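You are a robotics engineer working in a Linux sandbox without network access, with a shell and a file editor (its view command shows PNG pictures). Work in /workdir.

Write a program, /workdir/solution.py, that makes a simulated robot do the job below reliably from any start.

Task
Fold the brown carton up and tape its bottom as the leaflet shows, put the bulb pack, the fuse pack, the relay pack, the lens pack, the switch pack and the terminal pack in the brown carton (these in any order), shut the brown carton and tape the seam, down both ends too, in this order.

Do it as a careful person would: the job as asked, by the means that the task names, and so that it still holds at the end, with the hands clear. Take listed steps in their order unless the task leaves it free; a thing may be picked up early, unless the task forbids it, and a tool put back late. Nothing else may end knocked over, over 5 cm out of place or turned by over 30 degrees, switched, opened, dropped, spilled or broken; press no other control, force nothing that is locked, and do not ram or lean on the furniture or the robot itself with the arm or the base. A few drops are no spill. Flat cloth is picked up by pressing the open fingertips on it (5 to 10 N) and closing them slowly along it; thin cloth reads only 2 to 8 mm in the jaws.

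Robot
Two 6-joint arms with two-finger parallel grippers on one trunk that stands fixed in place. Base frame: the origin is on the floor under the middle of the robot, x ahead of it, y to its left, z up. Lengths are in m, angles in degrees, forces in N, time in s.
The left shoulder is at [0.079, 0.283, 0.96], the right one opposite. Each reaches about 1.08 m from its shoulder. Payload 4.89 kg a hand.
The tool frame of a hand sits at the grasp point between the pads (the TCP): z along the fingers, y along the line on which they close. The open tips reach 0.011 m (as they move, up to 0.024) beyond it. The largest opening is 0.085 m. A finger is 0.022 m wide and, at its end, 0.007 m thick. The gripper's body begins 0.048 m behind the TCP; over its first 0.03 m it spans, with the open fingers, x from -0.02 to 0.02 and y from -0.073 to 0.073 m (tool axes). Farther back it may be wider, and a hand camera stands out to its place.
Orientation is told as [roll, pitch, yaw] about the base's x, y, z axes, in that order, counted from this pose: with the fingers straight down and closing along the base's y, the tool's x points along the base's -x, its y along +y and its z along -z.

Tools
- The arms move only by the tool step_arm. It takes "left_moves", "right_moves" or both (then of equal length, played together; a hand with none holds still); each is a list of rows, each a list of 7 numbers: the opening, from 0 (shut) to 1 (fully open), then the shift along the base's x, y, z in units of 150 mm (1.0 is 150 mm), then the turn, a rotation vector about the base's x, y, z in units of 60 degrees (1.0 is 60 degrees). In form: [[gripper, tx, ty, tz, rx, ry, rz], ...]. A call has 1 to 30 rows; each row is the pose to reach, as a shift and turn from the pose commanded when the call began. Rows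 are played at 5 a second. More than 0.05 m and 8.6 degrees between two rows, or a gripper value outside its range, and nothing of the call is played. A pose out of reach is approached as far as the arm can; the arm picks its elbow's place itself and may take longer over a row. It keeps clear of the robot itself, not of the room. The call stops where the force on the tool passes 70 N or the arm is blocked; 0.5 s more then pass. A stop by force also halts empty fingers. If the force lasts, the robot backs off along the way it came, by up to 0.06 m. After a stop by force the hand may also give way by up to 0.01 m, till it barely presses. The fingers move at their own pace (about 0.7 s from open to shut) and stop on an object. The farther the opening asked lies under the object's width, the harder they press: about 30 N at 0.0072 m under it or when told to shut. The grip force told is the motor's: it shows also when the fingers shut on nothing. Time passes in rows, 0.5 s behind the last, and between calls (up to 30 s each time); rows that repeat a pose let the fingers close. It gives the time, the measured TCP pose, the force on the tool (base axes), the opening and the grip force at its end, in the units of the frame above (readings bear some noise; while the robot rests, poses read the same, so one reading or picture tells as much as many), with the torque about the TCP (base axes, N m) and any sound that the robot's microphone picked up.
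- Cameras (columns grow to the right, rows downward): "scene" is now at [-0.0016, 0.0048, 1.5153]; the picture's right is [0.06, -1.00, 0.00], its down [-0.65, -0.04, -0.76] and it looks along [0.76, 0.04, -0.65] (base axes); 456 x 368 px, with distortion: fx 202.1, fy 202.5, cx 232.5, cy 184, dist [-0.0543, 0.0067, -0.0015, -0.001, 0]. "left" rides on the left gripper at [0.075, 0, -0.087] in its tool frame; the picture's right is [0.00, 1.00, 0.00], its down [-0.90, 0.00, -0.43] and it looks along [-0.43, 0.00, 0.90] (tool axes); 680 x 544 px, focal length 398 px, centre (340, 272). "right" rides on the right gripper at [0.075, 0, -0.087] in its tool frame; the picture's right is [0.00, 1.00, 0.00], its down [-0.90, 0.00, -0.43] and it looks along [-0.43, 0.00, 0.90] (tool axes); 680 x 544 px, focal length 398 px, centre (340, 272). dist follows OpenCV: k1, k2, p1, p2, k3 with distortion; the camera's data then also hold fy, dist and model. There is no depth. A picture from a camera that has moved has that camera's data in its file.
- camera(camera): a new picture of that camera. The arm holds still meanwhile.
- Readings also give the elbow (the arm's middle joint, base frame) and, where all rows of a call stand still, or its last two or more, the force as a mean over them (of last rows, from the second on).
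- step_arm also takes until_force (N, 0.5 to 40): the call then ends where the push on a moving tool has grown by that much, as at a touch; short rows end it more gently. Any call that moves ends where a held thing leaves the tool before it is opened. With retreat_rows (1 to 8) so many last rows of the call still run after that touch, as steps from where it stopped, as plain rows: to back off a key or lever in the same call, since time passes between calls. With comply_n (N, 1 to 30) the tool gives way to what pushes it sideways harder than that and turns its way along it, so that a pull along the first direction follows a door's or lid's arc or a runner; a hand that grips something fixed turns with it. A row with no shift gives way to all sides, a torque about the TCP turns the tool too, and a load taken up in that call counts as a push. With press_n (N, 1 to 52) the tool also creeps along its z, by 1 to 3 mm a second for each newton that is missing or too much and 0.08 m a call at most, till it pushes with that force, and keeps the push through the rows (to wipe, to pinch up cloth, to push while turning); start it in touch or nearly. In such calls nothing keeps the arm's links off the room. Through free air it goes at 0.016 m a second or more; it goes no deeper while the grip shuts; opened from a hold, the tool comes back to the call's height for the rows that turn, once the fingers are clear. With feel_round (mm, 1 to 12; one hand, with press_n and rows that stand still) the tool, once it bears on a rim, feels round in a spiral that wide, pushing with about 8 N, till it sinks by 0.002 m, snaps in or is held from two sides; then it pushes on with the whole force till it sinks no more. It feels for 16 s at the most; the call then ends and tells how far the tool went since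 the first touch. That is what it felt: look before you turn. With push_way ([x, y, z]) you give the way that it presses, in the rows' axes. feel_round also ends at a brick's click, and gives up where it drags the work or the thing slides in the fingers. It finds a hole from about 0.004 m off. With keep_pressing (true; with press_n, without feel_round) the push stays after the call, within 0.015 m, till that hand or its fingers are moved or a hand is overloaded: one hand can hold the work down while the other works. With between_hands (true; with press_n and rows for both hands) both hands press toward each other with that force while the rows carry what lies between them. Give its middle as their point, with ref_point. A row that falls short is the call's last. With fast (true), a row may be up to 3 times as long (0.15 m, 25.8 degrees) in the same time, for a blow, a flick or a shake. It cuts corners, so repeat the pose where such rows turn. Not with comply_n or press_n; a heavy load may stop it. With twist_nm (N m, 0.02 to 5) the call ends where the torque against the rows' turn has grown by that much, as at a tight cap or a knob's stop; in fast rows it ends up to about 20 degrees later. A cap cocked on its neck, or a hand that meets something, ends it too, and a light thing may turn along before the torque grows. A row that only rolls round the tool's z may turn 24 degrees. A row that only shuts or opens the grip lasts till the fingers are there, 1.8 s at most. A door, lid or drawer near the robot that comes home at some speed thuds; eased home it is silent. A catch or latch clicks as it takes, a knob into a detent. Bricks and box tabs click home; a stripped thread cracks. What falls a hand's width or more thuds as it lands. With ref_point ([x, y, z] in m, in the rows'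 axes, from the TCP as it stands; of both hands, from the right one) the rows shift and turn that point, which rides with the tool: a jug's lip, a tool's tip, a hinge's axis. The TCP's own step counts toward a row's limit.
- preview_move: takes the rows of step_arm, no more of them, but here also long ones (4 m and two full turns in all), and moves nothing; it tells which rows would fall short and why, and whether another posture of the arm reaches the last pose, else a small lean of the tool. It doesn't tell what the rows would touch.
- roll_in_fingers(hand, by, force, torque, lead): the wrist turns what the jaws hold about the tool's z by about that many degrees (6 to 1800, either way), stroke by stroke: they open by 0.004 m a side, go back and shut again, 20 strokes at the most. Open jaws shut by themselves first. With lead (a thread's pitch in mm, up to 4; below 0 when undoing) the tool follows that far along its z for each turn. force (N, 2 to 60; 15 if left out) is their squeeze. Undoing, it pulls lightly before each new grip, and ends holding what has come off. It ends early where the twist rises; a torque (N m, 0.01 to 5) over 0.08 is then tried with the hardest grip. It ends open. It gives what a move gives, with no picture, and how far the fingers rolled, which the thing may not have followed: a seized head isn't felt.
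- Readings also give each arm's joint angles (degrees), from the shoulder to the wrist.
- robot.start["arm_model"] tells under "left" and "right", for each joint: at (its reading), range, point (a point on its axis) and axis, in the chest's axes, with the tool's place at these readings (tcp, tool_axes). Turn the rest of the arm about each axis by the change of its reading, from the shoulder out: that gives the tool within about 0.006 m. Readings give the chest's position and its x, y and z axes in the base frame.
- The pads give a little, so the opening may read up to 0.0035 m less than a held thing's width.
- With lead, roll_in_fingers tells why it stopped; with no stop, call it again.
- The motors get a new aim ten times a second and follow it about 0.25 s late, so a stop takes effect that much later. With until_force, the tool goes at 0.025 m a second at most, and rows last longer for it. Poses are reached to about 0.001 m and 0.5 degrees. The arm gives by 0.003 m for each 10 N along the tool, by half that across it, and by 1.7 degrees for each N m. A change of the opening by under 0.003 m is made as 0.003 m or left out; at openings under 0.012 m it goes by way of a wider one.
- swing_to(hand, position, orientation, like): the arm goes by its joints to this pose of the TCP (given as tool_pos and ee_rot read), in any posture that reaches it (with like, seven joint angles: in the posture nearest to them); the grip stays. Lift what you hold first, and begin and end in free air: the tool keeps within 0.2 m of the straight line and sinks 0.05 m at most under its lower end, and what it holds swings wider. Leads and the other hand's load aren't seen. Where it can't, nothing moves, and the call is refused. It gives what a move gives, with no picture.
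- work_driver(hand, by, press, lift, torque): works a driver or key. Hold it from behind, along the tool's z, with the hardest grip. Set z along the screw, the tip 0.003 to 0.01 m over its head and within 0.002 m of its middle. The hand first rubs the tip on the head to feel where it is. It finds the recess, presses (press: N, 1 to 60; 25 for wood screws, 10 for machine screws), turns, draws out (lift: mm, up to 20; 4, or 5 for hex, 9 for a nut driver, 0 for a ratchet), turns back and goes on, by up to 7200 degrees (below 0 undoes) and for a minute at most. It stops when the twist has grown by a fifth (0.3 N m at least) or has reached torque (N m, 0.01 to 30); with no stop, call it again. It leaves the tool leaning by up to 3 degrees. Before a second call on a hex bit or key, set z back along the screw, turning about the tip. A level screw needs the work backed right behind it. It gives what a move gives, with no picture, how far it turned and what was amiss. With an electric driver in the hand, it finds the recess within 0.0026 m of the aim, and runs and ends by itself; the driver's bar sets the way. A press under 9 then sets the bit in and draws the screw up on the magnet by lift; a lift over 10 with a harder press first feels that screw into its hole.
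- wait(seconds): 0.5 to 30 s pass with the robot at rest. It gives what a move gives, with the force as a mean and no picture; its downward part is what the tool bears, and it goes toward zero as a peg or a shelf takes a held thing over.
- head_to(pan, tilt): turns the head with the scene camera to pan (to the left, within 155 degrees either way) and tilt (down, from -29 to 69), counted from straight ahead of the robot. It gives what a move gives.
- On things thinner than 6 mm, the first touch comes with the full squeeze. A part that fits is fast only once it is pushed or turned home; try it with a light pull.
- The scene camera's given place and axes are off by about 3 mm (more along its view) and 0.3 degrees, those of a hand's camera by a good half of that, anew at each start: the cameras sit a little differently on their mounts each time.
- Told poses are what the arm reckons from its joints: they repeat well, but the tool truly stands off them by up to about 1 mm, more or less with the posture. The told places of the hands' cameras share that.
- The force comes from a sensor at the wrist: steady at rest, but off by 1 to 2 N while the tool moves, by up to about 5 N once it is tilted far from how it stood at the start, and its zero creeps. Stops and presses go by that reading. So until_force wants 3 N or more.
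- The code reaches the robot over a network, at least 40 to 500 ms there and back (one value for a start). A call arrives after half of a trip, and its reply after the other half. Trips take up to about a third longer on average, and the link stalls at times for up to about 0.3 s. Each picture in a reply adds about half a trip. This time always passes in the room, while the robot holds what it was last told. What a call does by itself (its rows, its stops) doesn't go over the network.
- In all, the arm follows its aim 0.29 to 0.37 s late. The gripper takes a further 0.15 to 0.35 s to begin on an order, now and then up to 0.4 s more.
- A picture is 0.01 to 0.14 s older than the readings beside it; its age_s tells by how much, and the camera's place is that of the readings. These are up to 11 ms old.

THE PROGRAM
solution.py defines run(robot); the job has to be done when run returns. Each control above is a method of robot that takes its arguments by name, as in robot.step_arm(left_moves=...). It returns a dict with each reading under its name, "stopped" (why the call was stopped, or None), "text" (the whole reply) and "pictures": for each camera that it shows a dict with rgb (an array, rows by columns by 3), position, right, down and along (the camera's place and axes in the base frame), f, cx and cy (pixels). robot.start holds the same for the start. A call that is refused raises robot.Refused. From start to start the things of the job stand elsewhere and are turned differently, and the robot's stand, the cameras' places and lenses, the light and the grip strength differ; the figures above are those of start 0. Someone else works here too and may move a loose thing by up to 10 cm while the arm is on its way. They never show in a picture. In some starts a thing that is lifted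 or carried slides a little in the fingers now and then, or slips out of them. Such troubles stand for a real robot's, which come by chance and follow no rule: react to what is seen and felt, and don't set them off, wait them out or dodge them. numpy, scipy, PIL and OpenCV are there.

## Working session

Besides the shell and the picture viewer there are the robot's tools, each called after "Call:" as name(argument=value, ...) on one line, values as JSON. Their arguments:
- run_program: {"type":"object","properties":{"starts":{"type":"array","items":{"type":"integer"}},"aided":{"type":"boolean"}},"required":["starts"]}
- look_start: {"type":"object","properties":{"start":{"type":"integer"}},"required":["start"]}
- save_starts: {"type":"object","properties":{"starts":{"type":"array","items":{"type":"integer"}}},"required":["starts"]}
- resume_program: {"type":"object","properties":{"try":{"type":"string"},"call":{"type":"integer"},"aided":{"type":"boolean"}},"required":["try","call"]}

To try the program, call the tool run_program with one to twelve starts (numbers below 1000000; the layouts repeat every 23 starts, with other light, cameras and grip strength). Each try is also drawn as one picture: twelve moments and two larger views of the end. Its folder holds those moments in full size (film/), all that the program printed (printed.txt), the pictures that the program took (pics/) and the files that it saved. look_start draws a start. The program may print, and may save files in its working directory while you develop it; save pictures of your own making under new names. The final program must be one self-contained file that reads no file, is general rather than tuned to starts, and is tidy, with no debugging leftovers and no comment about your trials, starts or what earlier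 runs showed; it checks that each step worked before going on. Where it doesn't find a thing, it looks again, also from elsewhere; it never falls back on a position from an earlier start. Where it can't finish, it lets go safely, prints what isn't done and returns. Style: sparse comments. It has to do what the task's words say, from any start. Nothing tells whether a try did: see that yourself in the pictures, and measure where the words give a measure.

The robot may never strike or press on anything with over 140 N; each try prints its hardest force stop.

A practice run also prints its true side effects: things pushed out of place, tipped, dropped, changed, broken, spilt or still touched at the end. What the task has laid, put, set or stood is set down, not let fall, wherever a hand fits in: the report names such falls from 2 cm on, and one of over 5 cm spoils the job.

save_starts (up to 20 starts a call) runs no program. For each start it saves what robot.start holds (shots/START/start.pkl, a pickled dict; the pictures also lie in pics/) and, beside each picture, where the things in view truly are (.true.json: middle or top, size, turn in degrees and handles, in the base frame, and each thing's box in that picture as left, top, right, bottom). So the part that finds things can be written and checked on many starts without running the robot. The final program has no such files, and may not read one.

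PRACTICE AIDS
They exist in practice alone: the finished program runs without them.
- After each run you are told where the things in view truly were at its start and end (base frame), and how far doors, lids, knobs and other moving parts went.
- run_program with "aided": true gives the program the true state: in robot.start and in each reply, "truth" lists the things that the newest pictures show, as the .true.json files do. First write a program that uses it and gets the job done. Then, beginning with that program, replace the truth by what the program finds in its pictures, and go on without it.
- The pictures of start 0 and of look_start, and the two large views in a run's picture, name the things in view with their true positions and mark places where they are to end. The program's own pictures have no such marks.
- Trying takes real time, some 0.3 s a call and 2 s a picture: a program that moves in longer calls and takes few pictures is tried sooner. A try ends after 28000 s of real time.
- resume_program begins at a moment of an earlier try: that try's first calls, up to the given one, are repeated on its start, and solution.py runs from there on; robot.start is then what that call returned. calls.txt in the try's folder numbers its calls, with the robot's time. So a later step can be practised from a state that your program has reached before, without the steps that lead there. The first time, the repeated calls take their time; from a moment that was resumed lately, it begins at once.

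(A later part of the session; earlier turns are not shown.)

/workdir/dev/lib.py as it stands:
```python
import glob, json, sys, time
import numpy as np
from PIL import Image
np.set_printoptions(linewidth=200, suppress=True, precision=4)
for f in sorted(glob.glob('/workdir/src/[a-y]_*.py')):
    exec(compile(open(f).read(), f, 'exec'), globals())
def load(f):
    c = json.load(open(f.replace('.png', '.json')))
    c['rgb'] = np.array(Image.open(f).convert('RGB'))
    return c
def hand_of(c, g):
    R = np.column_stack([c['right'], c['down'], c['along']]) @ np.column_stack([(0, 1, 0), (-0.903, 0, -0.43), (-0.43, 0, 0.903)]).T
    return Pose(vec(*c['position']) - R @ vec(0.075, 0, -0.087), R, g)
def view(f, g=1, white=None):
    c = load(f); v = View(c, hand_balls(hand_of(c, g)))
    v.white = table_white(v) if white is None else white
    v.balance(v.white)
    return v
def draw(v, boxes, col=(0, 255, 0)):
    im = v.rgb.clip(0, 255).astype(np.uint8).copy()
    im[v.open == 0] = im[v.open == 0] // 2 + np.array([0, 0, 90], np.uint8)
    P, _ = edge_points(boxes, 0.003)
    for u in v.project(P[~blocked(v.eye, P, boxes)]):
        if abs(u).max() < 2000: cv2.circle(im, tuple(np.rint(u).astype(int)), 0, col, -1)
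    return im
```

```bash
cd /workdir; cat dev/base.py dev/dbg.py dev/mk; cat dev/open1.py dev/e14.py dev/e15.py dev/e16.py
```

```text
import math
import re
import numpy as np
import cv2
from scipy.spatial.transform import Rotation as Rot

DOWN = np.diag([-1.0, 1.0, -1.0])
EX, EY, EZ = np.eye(3)


def vec(*a):
    return np.array(a, float)


def unit(v):
    return np.asarray(v, float) / np.linalg.norm(v)


def turn(axis, deg):
    return Rot.from_rotvec(unit(axis) * math.radians(deg)).as_matrix()


def rpy(r, p, y):
    return Rot.from_euler('xyz', [r, p, y], degrees=True).as_matrix() @ DOWN


def to_rpy(R):
    return Rot.from_matrix(R @ DOWN.T).as_euler('xyz', degrees=True)


def frame(z, y):
    z = unit(z)
    y = unit(np.asarray(y, float) - z * np.dot(y, z))
    return np.column_stack([np.cross(y, z), y, z])


def rotvec(R):
    return Rot.from_matrix(R).as_rotvec()


class Bot:
    def __init__(s, robot):
        s.r = robot
        s.last = robot.start
        s.cmd = {h: s.pose(h) for h in ('left', 'right')}
        s.grip = {h: min(1.0, robot.start[h + '_gripper_width'] / 0.085) for h in ('left', 'right')}

    def pose(s, h):
        return np.array(s.last[h + '_tool_pos'], float), rpy(*s.last[h + '_ee_rot'])

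    def force(s, h):
        return np.array(s.last[h + '_force'], float)

    def path(s, h, way, step, ang):
        p0, R0 = s.cmd[h]
        g0 = s.grip[h]
        out = []
        for w in way:
            p1 = p0 if w[0] is None else np.array(w[0], float)
            R1 = R0 if len(w) < 2 or w[1] is None else w[1]
            g1 = g0 if len(w) < 3 or w[2] is None else w[2]
            rv = rotvec(R1 @ R0.T)
            n = max(1, math.ceil(np.linalg.norm(p1 - p0) / step - 1e-6), math.ceil(math.degrees(np.linalg.norm(rv)) / ang - 1e-6))
            for i in range(1, n + 1):
                out.append((p0 + (p1 - p0) * i / n, Rot.from_rotvec(rv * i / n).as_matrix() @ R0, g1))
            p0, R0, g0 = p1, R1, g1
        return out

    def play(s, paths, **kw):
        n = max(len(v) for v in paths.values())
        paths = {h: v + [v[-1]] * (n - len(v)) for h, v in paths.items()}
        a = 0
        while a < n:
            args = {}
            for h, v in paths.items():
                p0, R0 = s.cmd[h]
                args[h + '_moves'] = [[float(g)] + [float(x) for x in (p - p0) / 0.15] + [float(x) for x in np.degrees(rotvec(R @ R0.T)) / 60] for p, R, g in v[a:a + 30]]
            s.last = s.r.step_arm(**args, **kw)
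            why = s.last['stopped']
            for h, v in paths.items():
                p, R, g = v[a:a + 30][-1]
                s.cmd[h], s.grip[h] = (p, R), g
            for h in paths:
                if h + ' hand out of reach' in s.last['text']:
                    print('SHORT', [l for l in s.last['text'].split('\n') if 'out of reach' in l])
                    s.cmd[h] = s.pose(h)
            if why or 'press_n' in kw:
                for h in s.cmd:
                    if h in paths or why:
                        s.cmd[h] = s.pose(h)
            if why and 'left the tool' in why:
                print('LEFT TOOL', why)
                a += max(1, int(re.search(r'row (\d+)', why).group(1)) - 1)
                continue
            if why:
                break
            a += 30
        return s.last

    def go(s, h, *way, step=0.04, ang=8, **kw):
        return s.play({h: s.path(h, way, step, ang)}, **kw)

    def both(s, left, right, step=0.04, ang=8, **kw):
        return s.play({'left': s.path('left', left, step, ang), 'right': s.path('right', right, step, ang)}, **kw)

    def look(s, cam):
        r = s.r.camera(camera=cam)
        s.shot = r
        return r['pictures'][cam]


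def reach(g):
    return -0.032 + math.sqrt(0.0568 ** 2 - (g * 0.0425 - 0.0054) ** 2)


def sin(d):
    return math.sin(math.radians(d))


def cos(d):
    return math.cos(math.radians(d))


TABLE = 0.72
LONG, SHORT, WALL, FLAP, CARD = 0.21, 0.15, 0.096, 0.076, 0.0036


SIDE = {'left': 1, 'right': -1}
LIMITS = np.array([[-170, 170], [-95, 112], [2, 164], [-66, 273], [-170, 170], [-175, 175]])


def joints(h, p, R, flip=False):
    """Joint angles and link points (elbow up) for a tool pose, or None out of reach."""
    k = SIDE[h]
    base = vec(0.06, 0.42 * k, 0.96)
    wrist = p - 0.242 * R[:, 2]
    d = wrist - base
    r = math.hypot(d[0], d[1])
    if r < 0.14:
        return None
    head = math.atan2(d[1], d[0]) + k * math.asin(0.134 / r)
    fwd, n = vec(math.cos(head), math.sin(head), 0), vec(-math.sin(head), math.cos(head), 0)
    f = unit(np.cross(R[:, 2], n)) * (-1 if flip else 1)
    w1 = wrist - 0.1 * f
    x, z = (w1 - base) @ fwd, w1[2] - base[2]
    c = (x * x + z * z - 0.425 ** 2 - 0.392 ** 2) / (2 * 0.425 * 0.392)
    if abs(c) > 1:
        return None
    bend = math.acos(c)
    lift = math.atan2(x, z) - math.atan2(0.392 * math.sin(bend), 0.425 + 0.392 * c)
    q4 = (math.degrees(lift + bend + math.atan2(f[2], f @ fwd)) + 76) % 360 - 76
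    q5 = math.degrees(math.atan2(R[:, 2] @ np.cross(n, f), -k * (R[:, 2] @ n)))
    q6 = -k * math.degrees(math.atan2(f @ R[:, 1], -(f @ R[:, 0])))
    q = vec(-k * math.degrees(head), math.degrees(lift), math.degrees(bend), q4, q5, q6)
    elbow = base + 0.425 * (fwd * math.sin(lift) + EZ * math.cos(lift))
    return q, dict(base=base, n=n * k, elbow=elbow, w1=w1, wrist=wrist)


def things(b, cam='scene'):
    b.look(cam)
    return {t['name'].replace('brown carton ', ''): t for t in b.shot.get('truth', [])}


def show(b, tag, cam='scene'):
    T = things(b, cam)
    c = T.get('brown carton')
    s = ' '.join('%s=%s' % (''.join(w[0] for w in n.split()), t['now']) for n, t in sorted(T.items()) if 'now' in t)
    print(tag, '|', c and (c['centre'], c['yaw'], c['tilt']), s, [(n, t) for n, t in T.items() if 'tape' in n and 'gun' not in n] or '')
    return T


def state(b, tag=''):
    r = b.last
    print(tag, 't%.0f' % r['clock'], ' '.join('%s p%s F%s w%.4f' % (h[0].upper(), np.round(r[h + '_tool_pos'], 4).tolist(), r[h + '_force'], r[h + '_gripper_width']) for h in ('left', 'right')), r['stopped'] or '')


def extra(b):
    return [l for l in b.last['text'].split('\n') if not re.match(r'(left|right)_(ee|for|mom|grip|elb|tool|joint)|chest|head|clock|(left|right) joints allow', l)]


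def fm(b, h, tag=''):
    r = b.last
    print(tag, 't%.0f' % r['clock'], h[0], np.round(r[h + '_tool_pos'], 4).tolist(), 'F', r[h + '_force'], 'M', r[h + '_moment'], 'w%.4f' % r[h + '_gripper_width'], extra(b) or '')
#!/bin/bash
cd /workdir/dev; cat base.py dbg.py "$@" > ../solution.py; python3 -m py_compile ../solution.py && rm -rf ../__pycache__

def flat(T):
    c = vec(*T['brown carton']['centre']); c[2] = 0.72
    y = math.radians(T['brown carton']['yaw'])
    u = -vec(math.cos(y), math.sin(y), 0)
    return c, u, np.cross(EZ, u)


def hinges(T):
    return {''.join(w[0] for w in n.split()): t for n, t in T.items() if 'now' in t}


def short_grips(M, e, th, z, back=0.0, sl=0.05, sr=0.10):
    f = np.cross(e, EZ)
    d = -e * cos(th) + f * sin(th); n = e * sin(th) + f * cos(th)
    R = frame(-EZ, n)
    o = vec(M[0], M[1], z + back)
    return (o + e * 0.105 + d * (sl - 0.075) + n * CARD / 2, R), (o - e * 0.105 + d * (sr - 0.075) - n * CARD / 2, R)


def push(crease, out, alpha, rho, tau, g, gap=0.0):
    """Tool pose whose tips touch the outer face of a flap that leans in by alpha."""
    R = frame(-EZ * cos(tau) - out * sin(tau), np.cross(-EZ, out))
    along = EZ * cos(alpha) - out * sin(alpha)
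    n = out * cos(alpha) + EZ * sin(alpha)
    tip = crease + along * rho + n * (CARD + gap + 0.011 * abs(R[:, 0] @ n))
    return tip - R[:, 2] * reach(g), R, g


def touch(point, n, R, g, gap=0.0):
    """Tool pose that sets the fingertips' nearest corner on the plane through point with outer normal n."""
    half = 0.011 * abs(R[:, 0] @ n) + (g * 0.0425 + 0.007) * abs(R[:, 1] @ n)
    return point + n * (half + gap) - R[:, 2] * reach(g), R, g


def on_flap(crease, out, alpha, rho, R, g, gap=0.0):
    along = EZ * cos(alpha) - out * sin(alpha)
    n = out * cos(alpha) + EZ * sin(alpha)
    return touch(crease + along * rho + n * CARD, n, R, g, gap)


def up(w, dz):
    return (w[0] + EZ * dz,) + tuple(w[1:])


def check(h, *ways):
    for w in ways:
        r = joints(h, w[0], w[1])
        if r is None or (r[0] < LIMITS[:, 0]).any() or (r[0] > LIMITS[:, 1]).any():
            print('BAD', h, w[0].round(3), r and r[0].round())

def run(robot):
    b = Bot(robot)
    T = {t['name']: t for t in robot.start['truth']}
    c, u, a = flat(T)
    P = lambda U, A, Z: c + u * U + a * A + EZ * Z
    tau, gl, gr = 20, 0.85, 0.3
    RL = frame(-EZ * cos(tau) - u * sin(tau), -a)
    def left_at(th, pre):
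        n = u * sin(th) + EZ * cos(th)
        corner = P(0.105, 0, CARD) + 0.009 * (-u * cos(th) + EZ * sin(th)) + n * (CARD + max(0, 0.022 * sin(th - tau)) - pre)
        return corner - 0.011 * (u * cos(tau) - EZ * sin(tau)) - RL[:, 2] * reach(gl)
    def RRf(deg):
        z = -EZ * sin(deg) - a * cos(deg)
        return frame(z, np.cross(z, -u))
    def tcpR(tip, R): return tip - R[:, 2] * reach(gr) - R[:, 1] * np.sign(-R[2, 1]) * gr * 0.0425
    RR = RRf(35); U = -0.08
    b.both([(left_at(2, -0.12), RL, gl), (left_at(2, -0.01), RL, gl)], [(tcpR(P(U, 0.15, 0.1), RR), RR, gr), (tcpR(P(U, 0.133, 0.0065), RR), RR, gr)])
    b.go('left', (left_at(2, 0.008),), step=0.004); state(b, 'press')
    b.go('right', *[(tcpR(P(U, A, Z), RR),) for A, Z in ((0.120, 0.0065), (0.116, 0.011), (0.105, 0.012), (0.098, 0.016), (0.098, 0.026))], step=0.003); state(b, 'scoop')
    def right_at(th, pitch):
        R = RRf(pitch)
        crease = P(U + SHORT * (1 - cos(th)), 0.048, CARD * 1.5 + SHORT * sin(th))
        return crease - R[:, 2] * (0.076 - 0.028 + reach(0)), R
    b.go('right', (*right_at(9, 22), 0.15), step=0.004, ang=3); state(b, 'pre')
    b.go('right', (None, None, 0), (None,), (None,)); state(b, 'pinch')
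    ths = (12, 16, 20, 25, 30, 35, 40, 45, 50, 55, 60, 65, 70, 75, 80, 85, 90)
    b.both([(left_at(th, max(0.001, 0.008 - th * 0.00015)),) for th in ths], [right_at(th + 1, max(0, 22 - (th - 8) * 0.4)) for th in ths], step=0.02); state(b, 'arc')
    show(b, 'arc', 'right')
    ths = (80, 70, 60, 50, 40, 35)
    b.both([(left_at(th, 0),) for th in ths], [right_at(th, 0) for th in ths], step=0.02); state(b, 'back')
    b.go('left', (b.cmd['left'][0] + u * 0.02 + EZ * 0.03,), (b.cmd['left'][0] + u * 0.15 + EZ * 0.25,)); state(b, 'left off')
    show(b, 'left off', 'right')
    p0, R0 = b.cmd['right']
    goal = vec(0.78, -0.16, 0.72 + 0.248 - 0.028 + reach(0))
    R1 = frame(-EZ, -EX)
    b.go('right', (p0 + EZ * 0.08, RRf(10)), (goal + EZ * 0.03 - EX * 0.03, RRf(60)), (goal + EZ * 0.02, R1), step=0.02, ang=5); fm(b, 'right', 'hang')
    show(b, 'hang', 'right')
    b.go('right', (goal,), step=0.005); fm(b, 'right', 'stand')
    b.go('right', (None, None, 0.3), (None,), (None,), (goal + EZ * 0.1,))
    T = show(b, 'stand', 'right')
    for n, t in hinges(T).items(): print(n, t)

def run(robot):
    b = Bot(robot)
    H = hinges(things(b, 'right'))
    M = (vec(*H['lw']['centre']) + vec(*H['rw']['centre'])) / 2
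    e = unit(vec(*H['lbf']['pivot']) - vec(*H['rbf']['pivot']))
    e = EY
    th = H['lw']['now']
    z = 0.964 - 0.034 + reach(0)
    L, R = short_grips(M, e, th, z, 0.08)
    b.both([(*L, 0.3)], [(*R, 0.3)])
    show(b, 'above', 'left'); show(b, 'above', 'right')
    L, R = short_grips(M, e, th, z)
    b.both([L], [R], step=0.015); state(b, 'in')
    b.both([(None, None, 0)] * 3, [(None, None, 0)] * 3); state(b, 'pinch')
    show(b, 'pinch', 'left')
    def to(th0, th1, lift=0.01):
        G = [short_grips(M, e, t, z + lift) for t in np.linspace(th0, th1, int(abs(th1 - th0) / 6) + 2)]
        b.both([g[0] for g in G], [g[1] for g in G], step=0.02)
        print('at', th1, b.last['left_force'], b.last['left_moment'], b.last['right_force'], b.last['right_moment'], extra(b))
    for t in (60, 90, 110, 130, 150, 130, 110, 90):
        to(th, t); th = t
        if t in (90, 110, 130, 150): show(b, 'at', 'left')
    to(90, 90, 0)
    b.both([(None, None, 0.6)] * 4, [(None, None, 0.6)] * 4); state(b, 'open')
    show(b, 'open', 'left')
    b.both([(b.cmd['left'][0] + EZ * 0.1,)], [(b.cmd['right'][0] + EZ * 0.1,)])
    show(b, 'free', 'left')
    robot.wait(seconds=20)
    show(b, 'later', 'left')

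def run(robot):
    b = Bot(robot)
    M = vec(0.76, -0.159, 0.888)
    e, f = EY, EX
    g, tau = 0.4, 20
    def S(k, al, gap=0.0, rho=0.05): return push(M + k * e * 0.105, k * e, al, rho, tau, g, gap)
    print(S(1, 0)[1])
    def up(w, dz): return (w[0] + EZ * dz,) + tuple(w[1:])
    b.both([up(S(1, 0, 0.02), 0.1), S(1, 0, 0.02)], [up(S(-1, 0, 0.02), 0.1), S(-1, 0, 0.02)])
    def fold(a0, a1):
        als = np.linspace(a0, a1, int(abs(a1 - a0) / 8) + 2)
        b.both([S(1, al) for al in als], [S(-1, al) for al in als], step=0.02); state(b, 'to %d' % a1)
        show(b, '   ', 'left')
    fold(0, 45); fold(45, 90); fold(90, 10)
    fold(10, 120); fold(120, 30)
    fold(30, 140); fold(140, 30)
    b.both([up(S(1, 30), 0.1)], [up(S(-1, 30), 0.1)])
    show(b, 'free', 'left')
    robot.wait(seconds=20)
    show(b, 'later', 'left')
```

```bash
cd /workdir; cat dev/e18.py dev/e20.py dev/gun.py dev/e21.py dev/e22.py dev/e24.py dev/e25.py dev/e28.py
```

```text
def run(robot):
    b = Bot(robot)
    M = vec(0.76, -0.157, 0)
    z = 0.968 - 0.03 + reach(0)
    def front(M, yaw):
        Y = turn(EZ, yaw)
        return M - Y @ EY * 0.0768 + EZ * z, frame(-EZ, -Y @ EY)
    b.go('left', (vec(0.7, 0.2, 1.1), rpy(0, -20, 0)))
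    w = front(M, -90)
    b.go('right', (*up(w, 0.08), 0.4), w, (None, None, 0), (None,), (None,)); state(b, 'pinch')
    C = vec(0.78, -0.13, 0)
    b.go('right', *[up(front(M + (C - M) * t, -90 + 45 * t), 0.001) for t in np.linspace(0, 1, 10)], front(C, -45), (None, None, 0.4), (None,), (None,), up(front(C, -45), 0.08))
    show(b, 'turned', 'right')
    e, f = unit(vec(1, -1, 0)), unit(vec(1, 1, 0))
    top = C + EZ * 0.892
    g = 0.0
    zl = -EZ * cos(30) + e * sin(30)
    zl = zl * cos(10) - f * sin(10)
    RL = frame(zl, np.cross(zl, f))
    zr = -EZ * cos(20) + f * sin(20)
    RR = frame(zr, np.cross(zr, -f))
    L = lambda al, gap=0: on_flap(top + f * 0.075, f, al, 0.05, RL, g, gap)
    R = lambda al, gap=0: on_flap(top - f * 0.075, -f, al, 0.05, RR, g, gap)
    check('left', up(L(0, 0.02), 0.06), L(0), L(90)); check('right', up(R(0, 0.02), 0.06), R(0), R(90))
    b.both([up(L(0, 0.02), 0.06), L(0, 0.02)], [up(R(0, 0.02), 0.06), R(0, 0.02)])
    def fold(a0, a1):
        als = np.linspace(a0, a1, int(abs(a1 - a0) / 8) + 2)
        b.both([L(al) for al in als], [R(al) for al in als], step=0.02); state(b, 'to %d' % a1)
        show(b, '   ', 'left')
    fold(0, 60); fold(60, 90); fold(90, 100); fold(100, 110); fold(110, 30)
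    b.both([up(L(30), 0.06)], [up(R(30), 0.06)])
    show(b, 'free', 'left')

def run(robot):
    b = Bot(robot)
    C = vec(0.779, -0.131, 0)
    e, f = unit(vec(1, -1, 0)), unit(vec(1, 1, 0))
    top = C + EZ * 0.892
    lean = 60
    def pinch(al, back=0.0):
        along = EZ * cos(al) - f * sin(al); n = f * cos(al) + EZ * sin(al)
        R = frame(e * sin(lean) - along * cos(lean), n)
        return top + f * 0.075 + n * CARD / 2 + along * 0.046 - e * 0.078 - R[:, 2] * (reach(0) + back), R
    print(pinch(0)[1].round(2))
    check('left', pinch(0, 0.07), pinch(0), pinch(60), pinch(60, 0.06))
    b.go('left', (*up(pinch(0, 0.09), 0.08), 0.3), pinch(0, 0.07)); show(b, 'before', 'left')
    b.go('left', pinch(0), (None, None, 0), (None,), (None,), step=0.02); state(b, 'pinch'); show(b, '   ', 'left')
    zh = -EZ * cos(10) + f * sin(10)
    RH = frame(zh, np.cross(zh, -f))
    H = lambda dz: touch(top - f * 0.022 + EZ * dz, EZ, RH, 1.0)
    b.go('right', H(0.12), H(0.04), H(-0.006), step=0.02); state(b, 'hold'); show(b, '   ', 'right')
    for als in ((8, 16, 24, 30), (38, 46, 54, 60)):
        b.go('left', *[pinch(al) for al in als]); fm(b, 'left', 'roll'); show(b, '   ', 'right')
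    b.go('right', H(0.12))
    zr = -EZ * cos(25) + f * sin(25)
    RR = frame(zr, np.cross(zr, -f))
    R = lambda al, gap=0: on_flap(top - f * 0.075 + e * 0.05, -f, al, 0.055 - 0.015 * max(0, al - 45) / 45, RR, 0, gap)
    b.go('right', up(R(0, 0.02), 0.08), R(0, 0.02)); show(b, 'ready', 'right')
    def fold(h, W, a0, a1):
        als = np.linspace(a0, a1, int(abs(a1 - a0) / 8) + 2)
        b.go(h, *[W(al) for al in als], step=0.02, until_force=25); state(b, 'to %d' % a1)
        show(b, '   ', 'right')
    fold('right', R, 0, 45); fold('right', R, 45, 92); fold('right', R, 92, 98)
    b.go('left', pinch(50), pinch(42), pinch(35), (None, None, 0.25), (None,), pinch(35, 0.07)); show(b, 'left off', 'right'); show(b, 'left off', 'left')
    zl = -EZ * cos(35) + e * sin(35)
    RL = frame(zl, f)
    g = 0.8
    def L(al, gap=0):
        rho = 0.055 - 0.015 * max(0, al - 45) / 45
        along = EZ * cos(al) - f * sin(al); n = f * cos(al) + EZ * sin(al)
        tip = top + f * 0.075 - e * 0.04 + along * rho + n * (CARD + gap)
        return tip - f * (g * 0.0425) + EZ * 0.011 * sin(35) - RL[:, 2] * reach(g), RL, g
    b.go('left', up(pinch(35, 0.07), 0.08), up(L(30, 0.015), 0.06), L(30, 0.015)); show(b, 'ready', 'left')
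    fold('left', L, 30, 60); fold('left', L, 60, 90); fold('left', L, 90, 96)
    b.go('right', R(60), up(R(60), 0.1)); state(b, 'held'); show(b, 'held', 'right'); show(b, 'held', 'left')

ROLLER = vec(0.2345, -0.032, 0)


def gun_grip(phi, X=0.045, Z=0.004):
    return vec(X, 0, Z), frame(vec(sin(phi), 0, -cos(phi)), EY)


def gun_axes(beta):
    X = vec(sin(beta), 0, -cos(beta)); Z = -EY
    return np.column_stack([X, np.cross(Z, X), Z])


def at_roller(p, G, grip):
    return p + G @ (grip[0] - ROLLER), G @ grip[1]



def run(robot):
    b = Bot(robot)
    b.grip['left'] = 0.8
    b.go('left', (b.cmd['left'][0] - EZ * 0.010,), step=0.004); state(b, 'press'); show(b, 'press', 'right')
    o = vec(0.789, -0.44, 0.749)
    grip = gun_grip(35)
    p, R = o + grip[0], grip[1]
    b.go('right', (vec(0.75, -0.42, 1.0), R, 0.6), (p - R[:, 2] * 0.12, R, 0.6), (p, R, 0.6))
    b.go('right', (None, None, 0), (None,), (None,))
    b.go('right', (p + EZ * 0.01,), step=0.005)
    b.go('right', (p + EZ * 0.25,))
    T = things(b, 'right'); print(T.get('red tape gun'))
    grip = gun_grip(45.5, 0.0413, 0.0013)
    C = vec(0.7845, -0.1345, 0.8956)
    Y = turn(EZ, -44); e = Y @ EX
    W = lambda s, dz, be: at_roller(C + e * s + EZ * dz, Y @ gun_axes(be), grip)
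    b.go('right', W(0.2, 0.05, 0), W(0.15, -0.05, -15)); fm(b, 'right', 'ready')
    T = show(b, 'ready', 'left'); print(T.get('red tape gun'))
    show(b, 'ready', 'right')

def run(robot):
    b = Bot(robot)
    b.grip['right'] = 0
    grip = gun_grip(41.3, 0.043, 0.002)
    C = vec(0.787, -0.132, 0.8956)
    Y = turn(EZ, -44); e = Y @ EX
    W = lambda s, dz, be: at_roller(C + e * s + EZ * dz, Y @ gun_axes(be), grip)
    def rep(tag):
        fm(b, 'right', tag); print('    L', b.last['left_force'])
        T = show(b, '   ', 'left'); g = T.get('red tape gun'); print('   ', g and (g['centre'], g['yaw'], g['tilt']))
    b.go('right', W(0.135, -0.05, -15)); rep('near')
    b.go('right', W(0.117, -0.05, -15), step=0.003); rep('touch')
    b.go('right', W(0.114, -0.05, -15), step=0.003); rep('press')
    b.go('right', W(0.114, -0.025, -15), step=0.004); rep('up')
    b.go('right', W(0.114, -0.002, -15), step=0.004); rep('rim')
    b.go('right', *[W(0.106 + 0.009 * cos(t), -0.002 + 0.009 * sin(t), -15 + t / 6) for t in (20, 45, 70, 90)], step=0.004); rep('corner')
    b.go('right', W(0.08, 0.007, 0), step=0.005); rep('top')
    b.go('right', W(0.04, 0.007, 0), step=0.005); rep('top')

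def run(robot):
    b = Bot(robot)
    b.grip['right'] = 0; b.grip['left'] = 0.8
    grip = gun_grip(41.3, 0.043, 0.002)
    C = vec(0.7855, -0.131, 0.8956)
    Y = turn(EZ, -44); e = Y @ EX; f = Y @ EY
    W = lambda s, dz, be: at_roller(C + e * s + EZ * dz, Y @ gun_axes(be), grip)
    def rep(tag):
        fm(b, 'right', tag); print('    L', b.last['left_force'])
        T = show(b, '   ', 'left'); g = T.get('red tape gun')
    z = unit(e * 0.45 - f * 0.45 - EZ * 0.77)
    RL = frame(z, np.cross(z, f))
    print(RL.round(2))
    L = lambda dz: touch(C + f * 0.06 + e * 0.0 + EZ * dz, EZ, RL, 0)
    check('left', L(0.04), L(0))
    b.go('left', (C - e * 0.07 + f * 0.06 + EZ * 0.06, RL, 0), L(0.03), L(-0.007)); rep('side hold')
    b.go('right', W(0.04, 0.008, 0), W(-0.03, 0.008, 15), step=0.006); rep('top')
    b.go('right', W(-0.10, 0.008, 35), step=0.006); rep('top')
    b.go('right', W(-0.112, 0.008, 40), W(-0.124, 0.002, 45), W(-0.126, -0.008, 50), step=0.004); rep('corner')
    b.go('right', W(-0.119, -0.01, 55), step=0.004); rep('in')
    b.go('right', W(-0.117, -0.03, 60), step=0.004); rep('down')
    b.go('right', W(-0.117, -0.05, 60), step=0.004); rep('down')
    b.go('right', W(-0.117, -0.07, 60), step=0.004); rep('down')
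    b.go('right', W(-0.13, -0.07, 60), step=0.004); rep('away')
    b.go('right', W(-0.17, -0.07, 60), step=0.008); rep('away')
    z = unit(e * 0.3 - f * 0.8 - EZ * 0.5)
    RL = frame(z, np.cross(z, -EZ))
    b.go('left', L(0.05), (C - e * 0.18 + f * 0.16 + EZ * 0.03, RL, 1)); rep('look')

def run(robot):
    b = Bot(robot)
    b.grip['right'] = 0; b.grip['left'] = 0
    grip = gun_grip(41.3, 0.043, 0.002)
    C = vec(0.7855, -0.131, 0.8956)
    Y = turn(EZ, -44); e = Y @ EX; f = Y @ EY
    W = lambda s, dz, be: at_roller(C + e * s + EZ * dz, Y @ gun_axes(be), grip)
    def rep(tag, cam=None):
        fm(b, 'right', tag); print('    L', b.last['left_force'])
        if cam:
            T = show(b, '   ', cam); g = T.get('red tape gun'); print('   ', g and (g['centre'], g['yaw'], g['tilt'], g.get('handles')))
    b.go('left', (b.cmd['left'][0] - EZ * 0.007,), step=0.004); rep('press', 'left')
    for s in (-0.119, -0.115, -0.111, -0.108):
        b.go('right', W(s, -0.012, 55), step=0.004); rep('in %.3f' % s)
    rep('', 'left')
    for dz in (-0.025, -0.04, -0.055, -0.07):
        b.go('right', W(-0.108, dz, 55), step=0.004); rep('down %.3f' % dz)
    rep('', 'left')
    b.go('right', W(-0.13, -0.07, 55), step=0.004); rep('away')
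    b.go('right', W(-0.17, -0.07, 55), step=0.008); rep('away')
    b.go('right', W(-0.17, 0.1, 45), step=0.008); rep('away', 'scene')
    b.go('right', (b.cmd['right'][0] + vec(0.1, -0.45, 0.1),), step=0.02); rep('away', 'scene')
    z = unit(e * 0.8 - EZ * 0.6)
    RL = frame(z, np.cross(z, -EZ))
    b.go('left', (b.cmd['left'][0] + EZ * 0.06,), (C - e * 0.2 + EZ * 0.06, RL, 1), (C - e * 0.2 - EZ * 0.04, RL, 1)); rep('look', 'left')

def run(robot):
    b = Bot(robot)
    b.grip['right'] = 0; b.grip['left'] = 1
    b.go('left', (b.cmd['left'][0] + vec(-0.03, 0.05, 0.15),), (vec(0.68, 0.1, 1.05), rpy(0, -20, -30)))
    o = vec(0.789, -0.44, 0.749)
    grip = gun_grip(41.3, 0.043, 0.002)
    p, R = o + grip[0], grip[1]
    b.go('right', (p + EZ * 0.3 - EX * 0.05, R), (p + EZ * 0.06, R)); fm(b, 'right', 'over')
    print(things(b, 'scene').get('red tape gun'))
    for dz in (0.04, 0.03, 0.02, 0.01, 0.005, 0.002, 0):
        b.go('right', (p + EZ * dz,), step=0.005); fm(b, 'right', 'dz %.3f' % dz)
    b.go('right', (None, None, 0.6), (None,), (None,), (p - R[:, 2] * 0.1,), (p + vec(-0.15, 0, 0.3),))
    print(things(b, 'right').get('red tape gun'))
    C = vec(0.7865, -0.132, 0.8956)
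    for pitch in (0, 25, 50):
        R = rpy(0, pitch - 90, 0)
        cam = R @ vec(0.075, 0, -0.087)
        b.go('right', (C - cam + EZ * 0.12, R, 0.5), (C - cam + EZ * 0.05, R, 0.5))
        if pitch == 0:
            z = -EY
            b.go('left', (C + vec(-0.02, 0.16, 0.09), frame(unit(-EY - EZ * 0.5), EX), 1)); b.look('left')
        b.go('right', (C - cam - EZ * 0.01,), step=0.005, until_force=4); fm(b, 'right', 'touch')
        print('pitch', pitch, 'lens over top', (b.pose('right')[0] + cam - C)[2], 'tcp', (b.pose('right')[0] - C)[2])
        b.look('left')
        b.go('right', (C - cam + EZ * 0.1,))
```

View /workdir/start0/pics/000_scene.png

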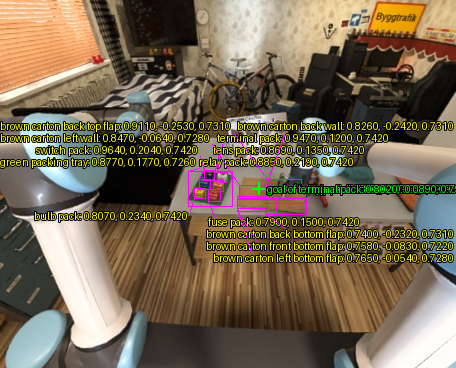

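```bash
cd /workdir; python3 /tmp/t1.py; ls runs | head -60; cat dev/lay.py; ls shots/0 shots/0/pics; cat runs/027_start0/printed.txt 2>/dev/null | head -40
```

```text
2 edge 0.676 end 0.176 tray [0.861  0.0085] cart (array([-1., -4.]), 0.3) [ 0.788 -0.661 10.62 ] 0.7 2.6
     [('b', 1, -2, 79, True), ('f', -1, -3, -1, True), ('l', -1, -3, -1, True), ('s', 0, -2, 1, True)]
6 edge 0.676 end 0.176 tray [0.8794 0.0062] cart (array([-1., -3.]), -0.3) None 0.6 2.2
     [('b', 1, -4, 1, True), ('f', -19, -730, 23, True), ('l', 2, -2, 2, True), ('s', -14, 28, 1, True), ('t', 1, -1, -1, True)]
9 edge 0.676 end 0.328 tray [0.9127 0.1671] cart (array([ 0., -3.]), 0.3) None 0.5 1.4
     [('b', 1, -1, 2, True), ('f', 1, -1, 0, True), ('r', 1, -1, 2, True), ('l', -23, -606, -67, True), ('s', 0, 1, -74, True), ('t', -1, -1, -2, True)]
11 edge 0.584 end 0.280 tray [0.7088 0.103 ] cart (array([-1., -3.]), -0.5) [ 0.683 -0.568  8.13 ] 0.5 2.1
     [('b', -2, 0, 0, True), ('f', -2, 0, 0, True), ('l', -2, 1, -2, True), ('s', -1, 0, -1, True), ('t', -2, 0, 0, True)]
12 edge 0.584 end 0.228 tray [0.7994 0.0672] cart (array([-2., -2.]), 0.5) [ 0.708 -0.665 18.435] 0.5 2.6
     [('b', -3, -1, 1, True), ('f', -4, -1, 1, True), ('r', 192, -811, -23, True), ('l', -3, -1, 1, True), ('s', -3, -2, 0, True)]
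13 edge 0.630 end 0.374 tray [0.8266 0.23  ] cart (array([-1., -3.]), 0.5) [ 0.735 -0.512 18.435] 0.6 1.4
     [('b', -1, -3, 3, True), ('f', 0, -3, 3, True), ('l', -1, -3, 1, True), ('s', 0, -3, 1, True), ('t', -2, -4, 0, True)]
16 edge 0.678 end 0.228 tray [0.8774 0.0384] cart (array([ 1., -4.]), -0.5) None 0.6 3.2
     [('b', 0, -3, -1, 'SIDE'), ('f', -38, -720, -32, True), ('l', 1, -2, 0, True), ('s', 1, -4, 0, True)]
17 edge 0.676 end 0.226 tray [0.8897 0.0631] cart None [ 0.788 -0.613  9.866] 0.5 2.0
     [('b', -2, -1, 2, True), ('f', -28, 18, 3, True), ('r', 202, -860, 47, True), ('l', -11, 1, 88, 'SIDE'), ('s', -2, -2, 4, True), ('t', -3, -2, -1, True)]
002_start1
003_start0
004_start0
005_start0
006_start0
007_start0
008_start0
009_start0
010_start0
011_start0
012_start0
013_start0
014_start0
015_start0
016_start0
017_start0
018_start0
019_start0
020_start0
021_start0
022_start0
023_start0
024_start0
025_start0
026_start0
027_start0
028_start0
029_start0
030_start0
031_start11
031_start12
031_start13
031_start16
031_start17
031_start2
031_start6
031_start9
import json, glob, numpy as np, math
def layout(n):
    T={}
    for c in ('scene','left','right'):
        for t in json.load(open(f'/workdir/shots/{n}/pics/000_{c}.true.json'))['things']: T[t['name']]=t
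    return T
if __name__=='__main__':
  for n in range(20):
    T=layout(n)
    c=T.get('brown carton'); tr=T.get('green packing tray'); g=T.get('red tape gun')
    P=np.array([t['centre'][:2] for k,t in T.items() if k.endswith('pack')])
    if tr is None: tr=dict(centre=P.mean(0).round(3).tolist(),yaw=T['bulb pack']['yaw'],size=[0.19,0.26])
    rl=np.sort(np.hypot(P[:,0]-.06,P[:,1]-.42))
    y=math.radians(tr['yaw']); s=tr['size']
    K=np.array([[tr['centre'][0]+a*s[0]/2*math.cos(y)-b*s[1]/2*math.sin(y),tr['centre'][1]+a*s[0]/2*math.sin(y)+b*s[1]/2*math.cos(y)] for a in(-1,1) for b in(-1,1)])
    print(n,'cart',c and (c['centre'][:2],c['yaw']),'tray',tr['centre'][:2],tr['yaw'],'xmin%.2f ymin%.2f'%(K[:,0].min(),K[:,1].min()),'gun',g and (g['handles'][0][:2],g['yaw']),'rl',rl.round(2).tolist())
shots/0:
pics
start.pkl

shots/0/pics:
000_left.json
000_left.png
000_left.true.json
000_right.json
000_right.png
000_right.true.json
000_scene.json
000_scene.png
000_scene.true.json
press t205 r [0.6027, 0.0421, 1.0355] F [-2.2, -0.8, -8.7] M [0.3, -0.55, 0.07] w0.0221 
    L [-1.5, 1.1, 15.9]
    | ([0.733, -0.186, 0.844], -43.0, 90) bbf=90.3 btf=2.2 bw=91.8 fbf=90.3 ftf=1.4 lbf=90.0 ltf=-0.5 lw=88.2 rbf=90.0 rw=88.2 
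    ([0.641, 0.009, 1.016], -44.0, 90, [[0.581, 0.067, 1.062]])
in -0.119 t207 r [0.5982, 0.0465, 1.0198] F [-2.2, -1.1, -8.7] M [0.28, -0.53, 0.13] w0.0221 
    L [-1.2, 0.9, 16.0]
in -0.115 t208 r [0.6003, 0.0446, 1.0201] F [-3.8, 0.8, -8.2] M [0.52, -0.26, 0.1] w0.0221 
    L [-1.0, 0.8, 16.2]
in -0.111 t209 r [0.6025, 0.0425, 1.0197] F [-6.0, 2.5, -8.3] M [0.78, -0.03, 0.07] w0.0221 ['heard: rip']
    L [0.5, -0.1, 15.6]
in -0.108 t210 r [0.6038, 0.0402, 1.0202] F [-6.3, 3.6, -8.4] M [0.9, -0.01, 0.08] w0.0224 
    L [2.1, -1.8, 15.4]
 t210 r [0.6038, 0.0402, 1.0202] F [-6.3, 3.6, -8.4] M [0.9, -0.01, 0.08] w0.0224 
    L [2.1, -1.8, 15.4]
    | ([0.734, -0.188, 0.844], -43.0, 90) bbf=90.3 btf=2.4 bw=91.8 fbf=90.3 ftf=1.3 lbf=90.0 ltf=-0.5 lw=88.2 rbf=90.0 rw=88.2 
    ([0.643, 0.007, 1.003], -44.0, 90, [[0.582, 0.066, 1.046]])
down -0.025 t212 r [0.6043, 0.0408, 1.0069] F [-6.8, 3.3, -8.3] M [0.87, -0.02, 0.05] w0.0224 ['heard: rip']
    L [1.8, -1.7, 15.3]
down -0.040 t213 r [0.6048, 0.0403, 0.9924] F [-6.5, 3.7, -7.8] M [0.84, 0.05, 0.01] w0.0224 ['heard: rip']
    L [1.8, -1.4, 15.5]
down -0.055 t215 r [0.6049, 0.0407, 0.977] F [-6.0, 2.9, -8.1] M [0.78, -0.05, 0.06] w0.0224 
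    L [1.7, -1.5, 15.8]
down -0.070 t217 r [0.6044, 0.0401, 0.9619] F [-6.3, 3.0, -8.1] M [0.79, -0.08, 0.07] w0.0224 
    L [1.9, -1.5, 15.6]
 t217 r [0.6044, 0.0401, 0.9619] F [-6.3, 3.0, -8.1] M [0.79, -0.08, 0.07] w0.0224 
    L [1.9, -1.5, 15.6]
    | ([0.734, -0.188, 0.844], -43.0, 90) bbf=90.3 btf=2.4 bw=91.8 fbf=90.3 ftf=1.3 lbf=90.0 ltf=-0.5 lw=88.2 rbf=90.0 rw=88.2 
    ([0.643, 0.006, 0.944], -45.0, 90, [[0.583, 0.066, 0.988]])
away t219 r [0.5905, 0.0543, 0.9619] F [-1.9, -1.2, -8.8] M [0.32, -0.54, 0.13] w0.0224 
    L [1.6, -1.1, 15.7]
away t221 r [0.5615, 0.0824, 0.9619] F [-2.2, -1.2, -8.7] M [0.3, -0.55, 0.11] w0.0224 
    L [1.7, -1.4, 15.6]
away t226 r [0.5804, 0.064, 1.1539] F [-2.1, -1.0, -8.9] M [0.33, -0.56, 0.08] w0.0221 ['heard: snap']
    L [1.4, -1.0, 15.8]
    | ([0.734, -0.188, 0.844], -43.0, 90) bbf=90.3 btf=2.4 bw=91.8 fbf=90.2 lbf=90.0 lw=88.2 rbf=90.0 rw=88.2 
    ([0.617, 0.032, 1.129], -45.0, 90, [[0.562, 0.087, 1.184]])
away t232 r [0.68, -0.3858, 1.254] F [-2.1, -0.7, -8.8] M [0.3, -0.54, 0.04] w0.0221 
    L [1.0, -0.4, 15.9]
    | ([0.734, -0.188, 0.844], -43.0, 90) bbf=90.2 bw=91.8 fbf=90.2 lbf=89.9 lw=88.2 rbf=89.9 rw=88.2 
    ([0.717, -0.417, 1.229], -45.0, 90, [[0.661, -0.363, 1.284]])
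```

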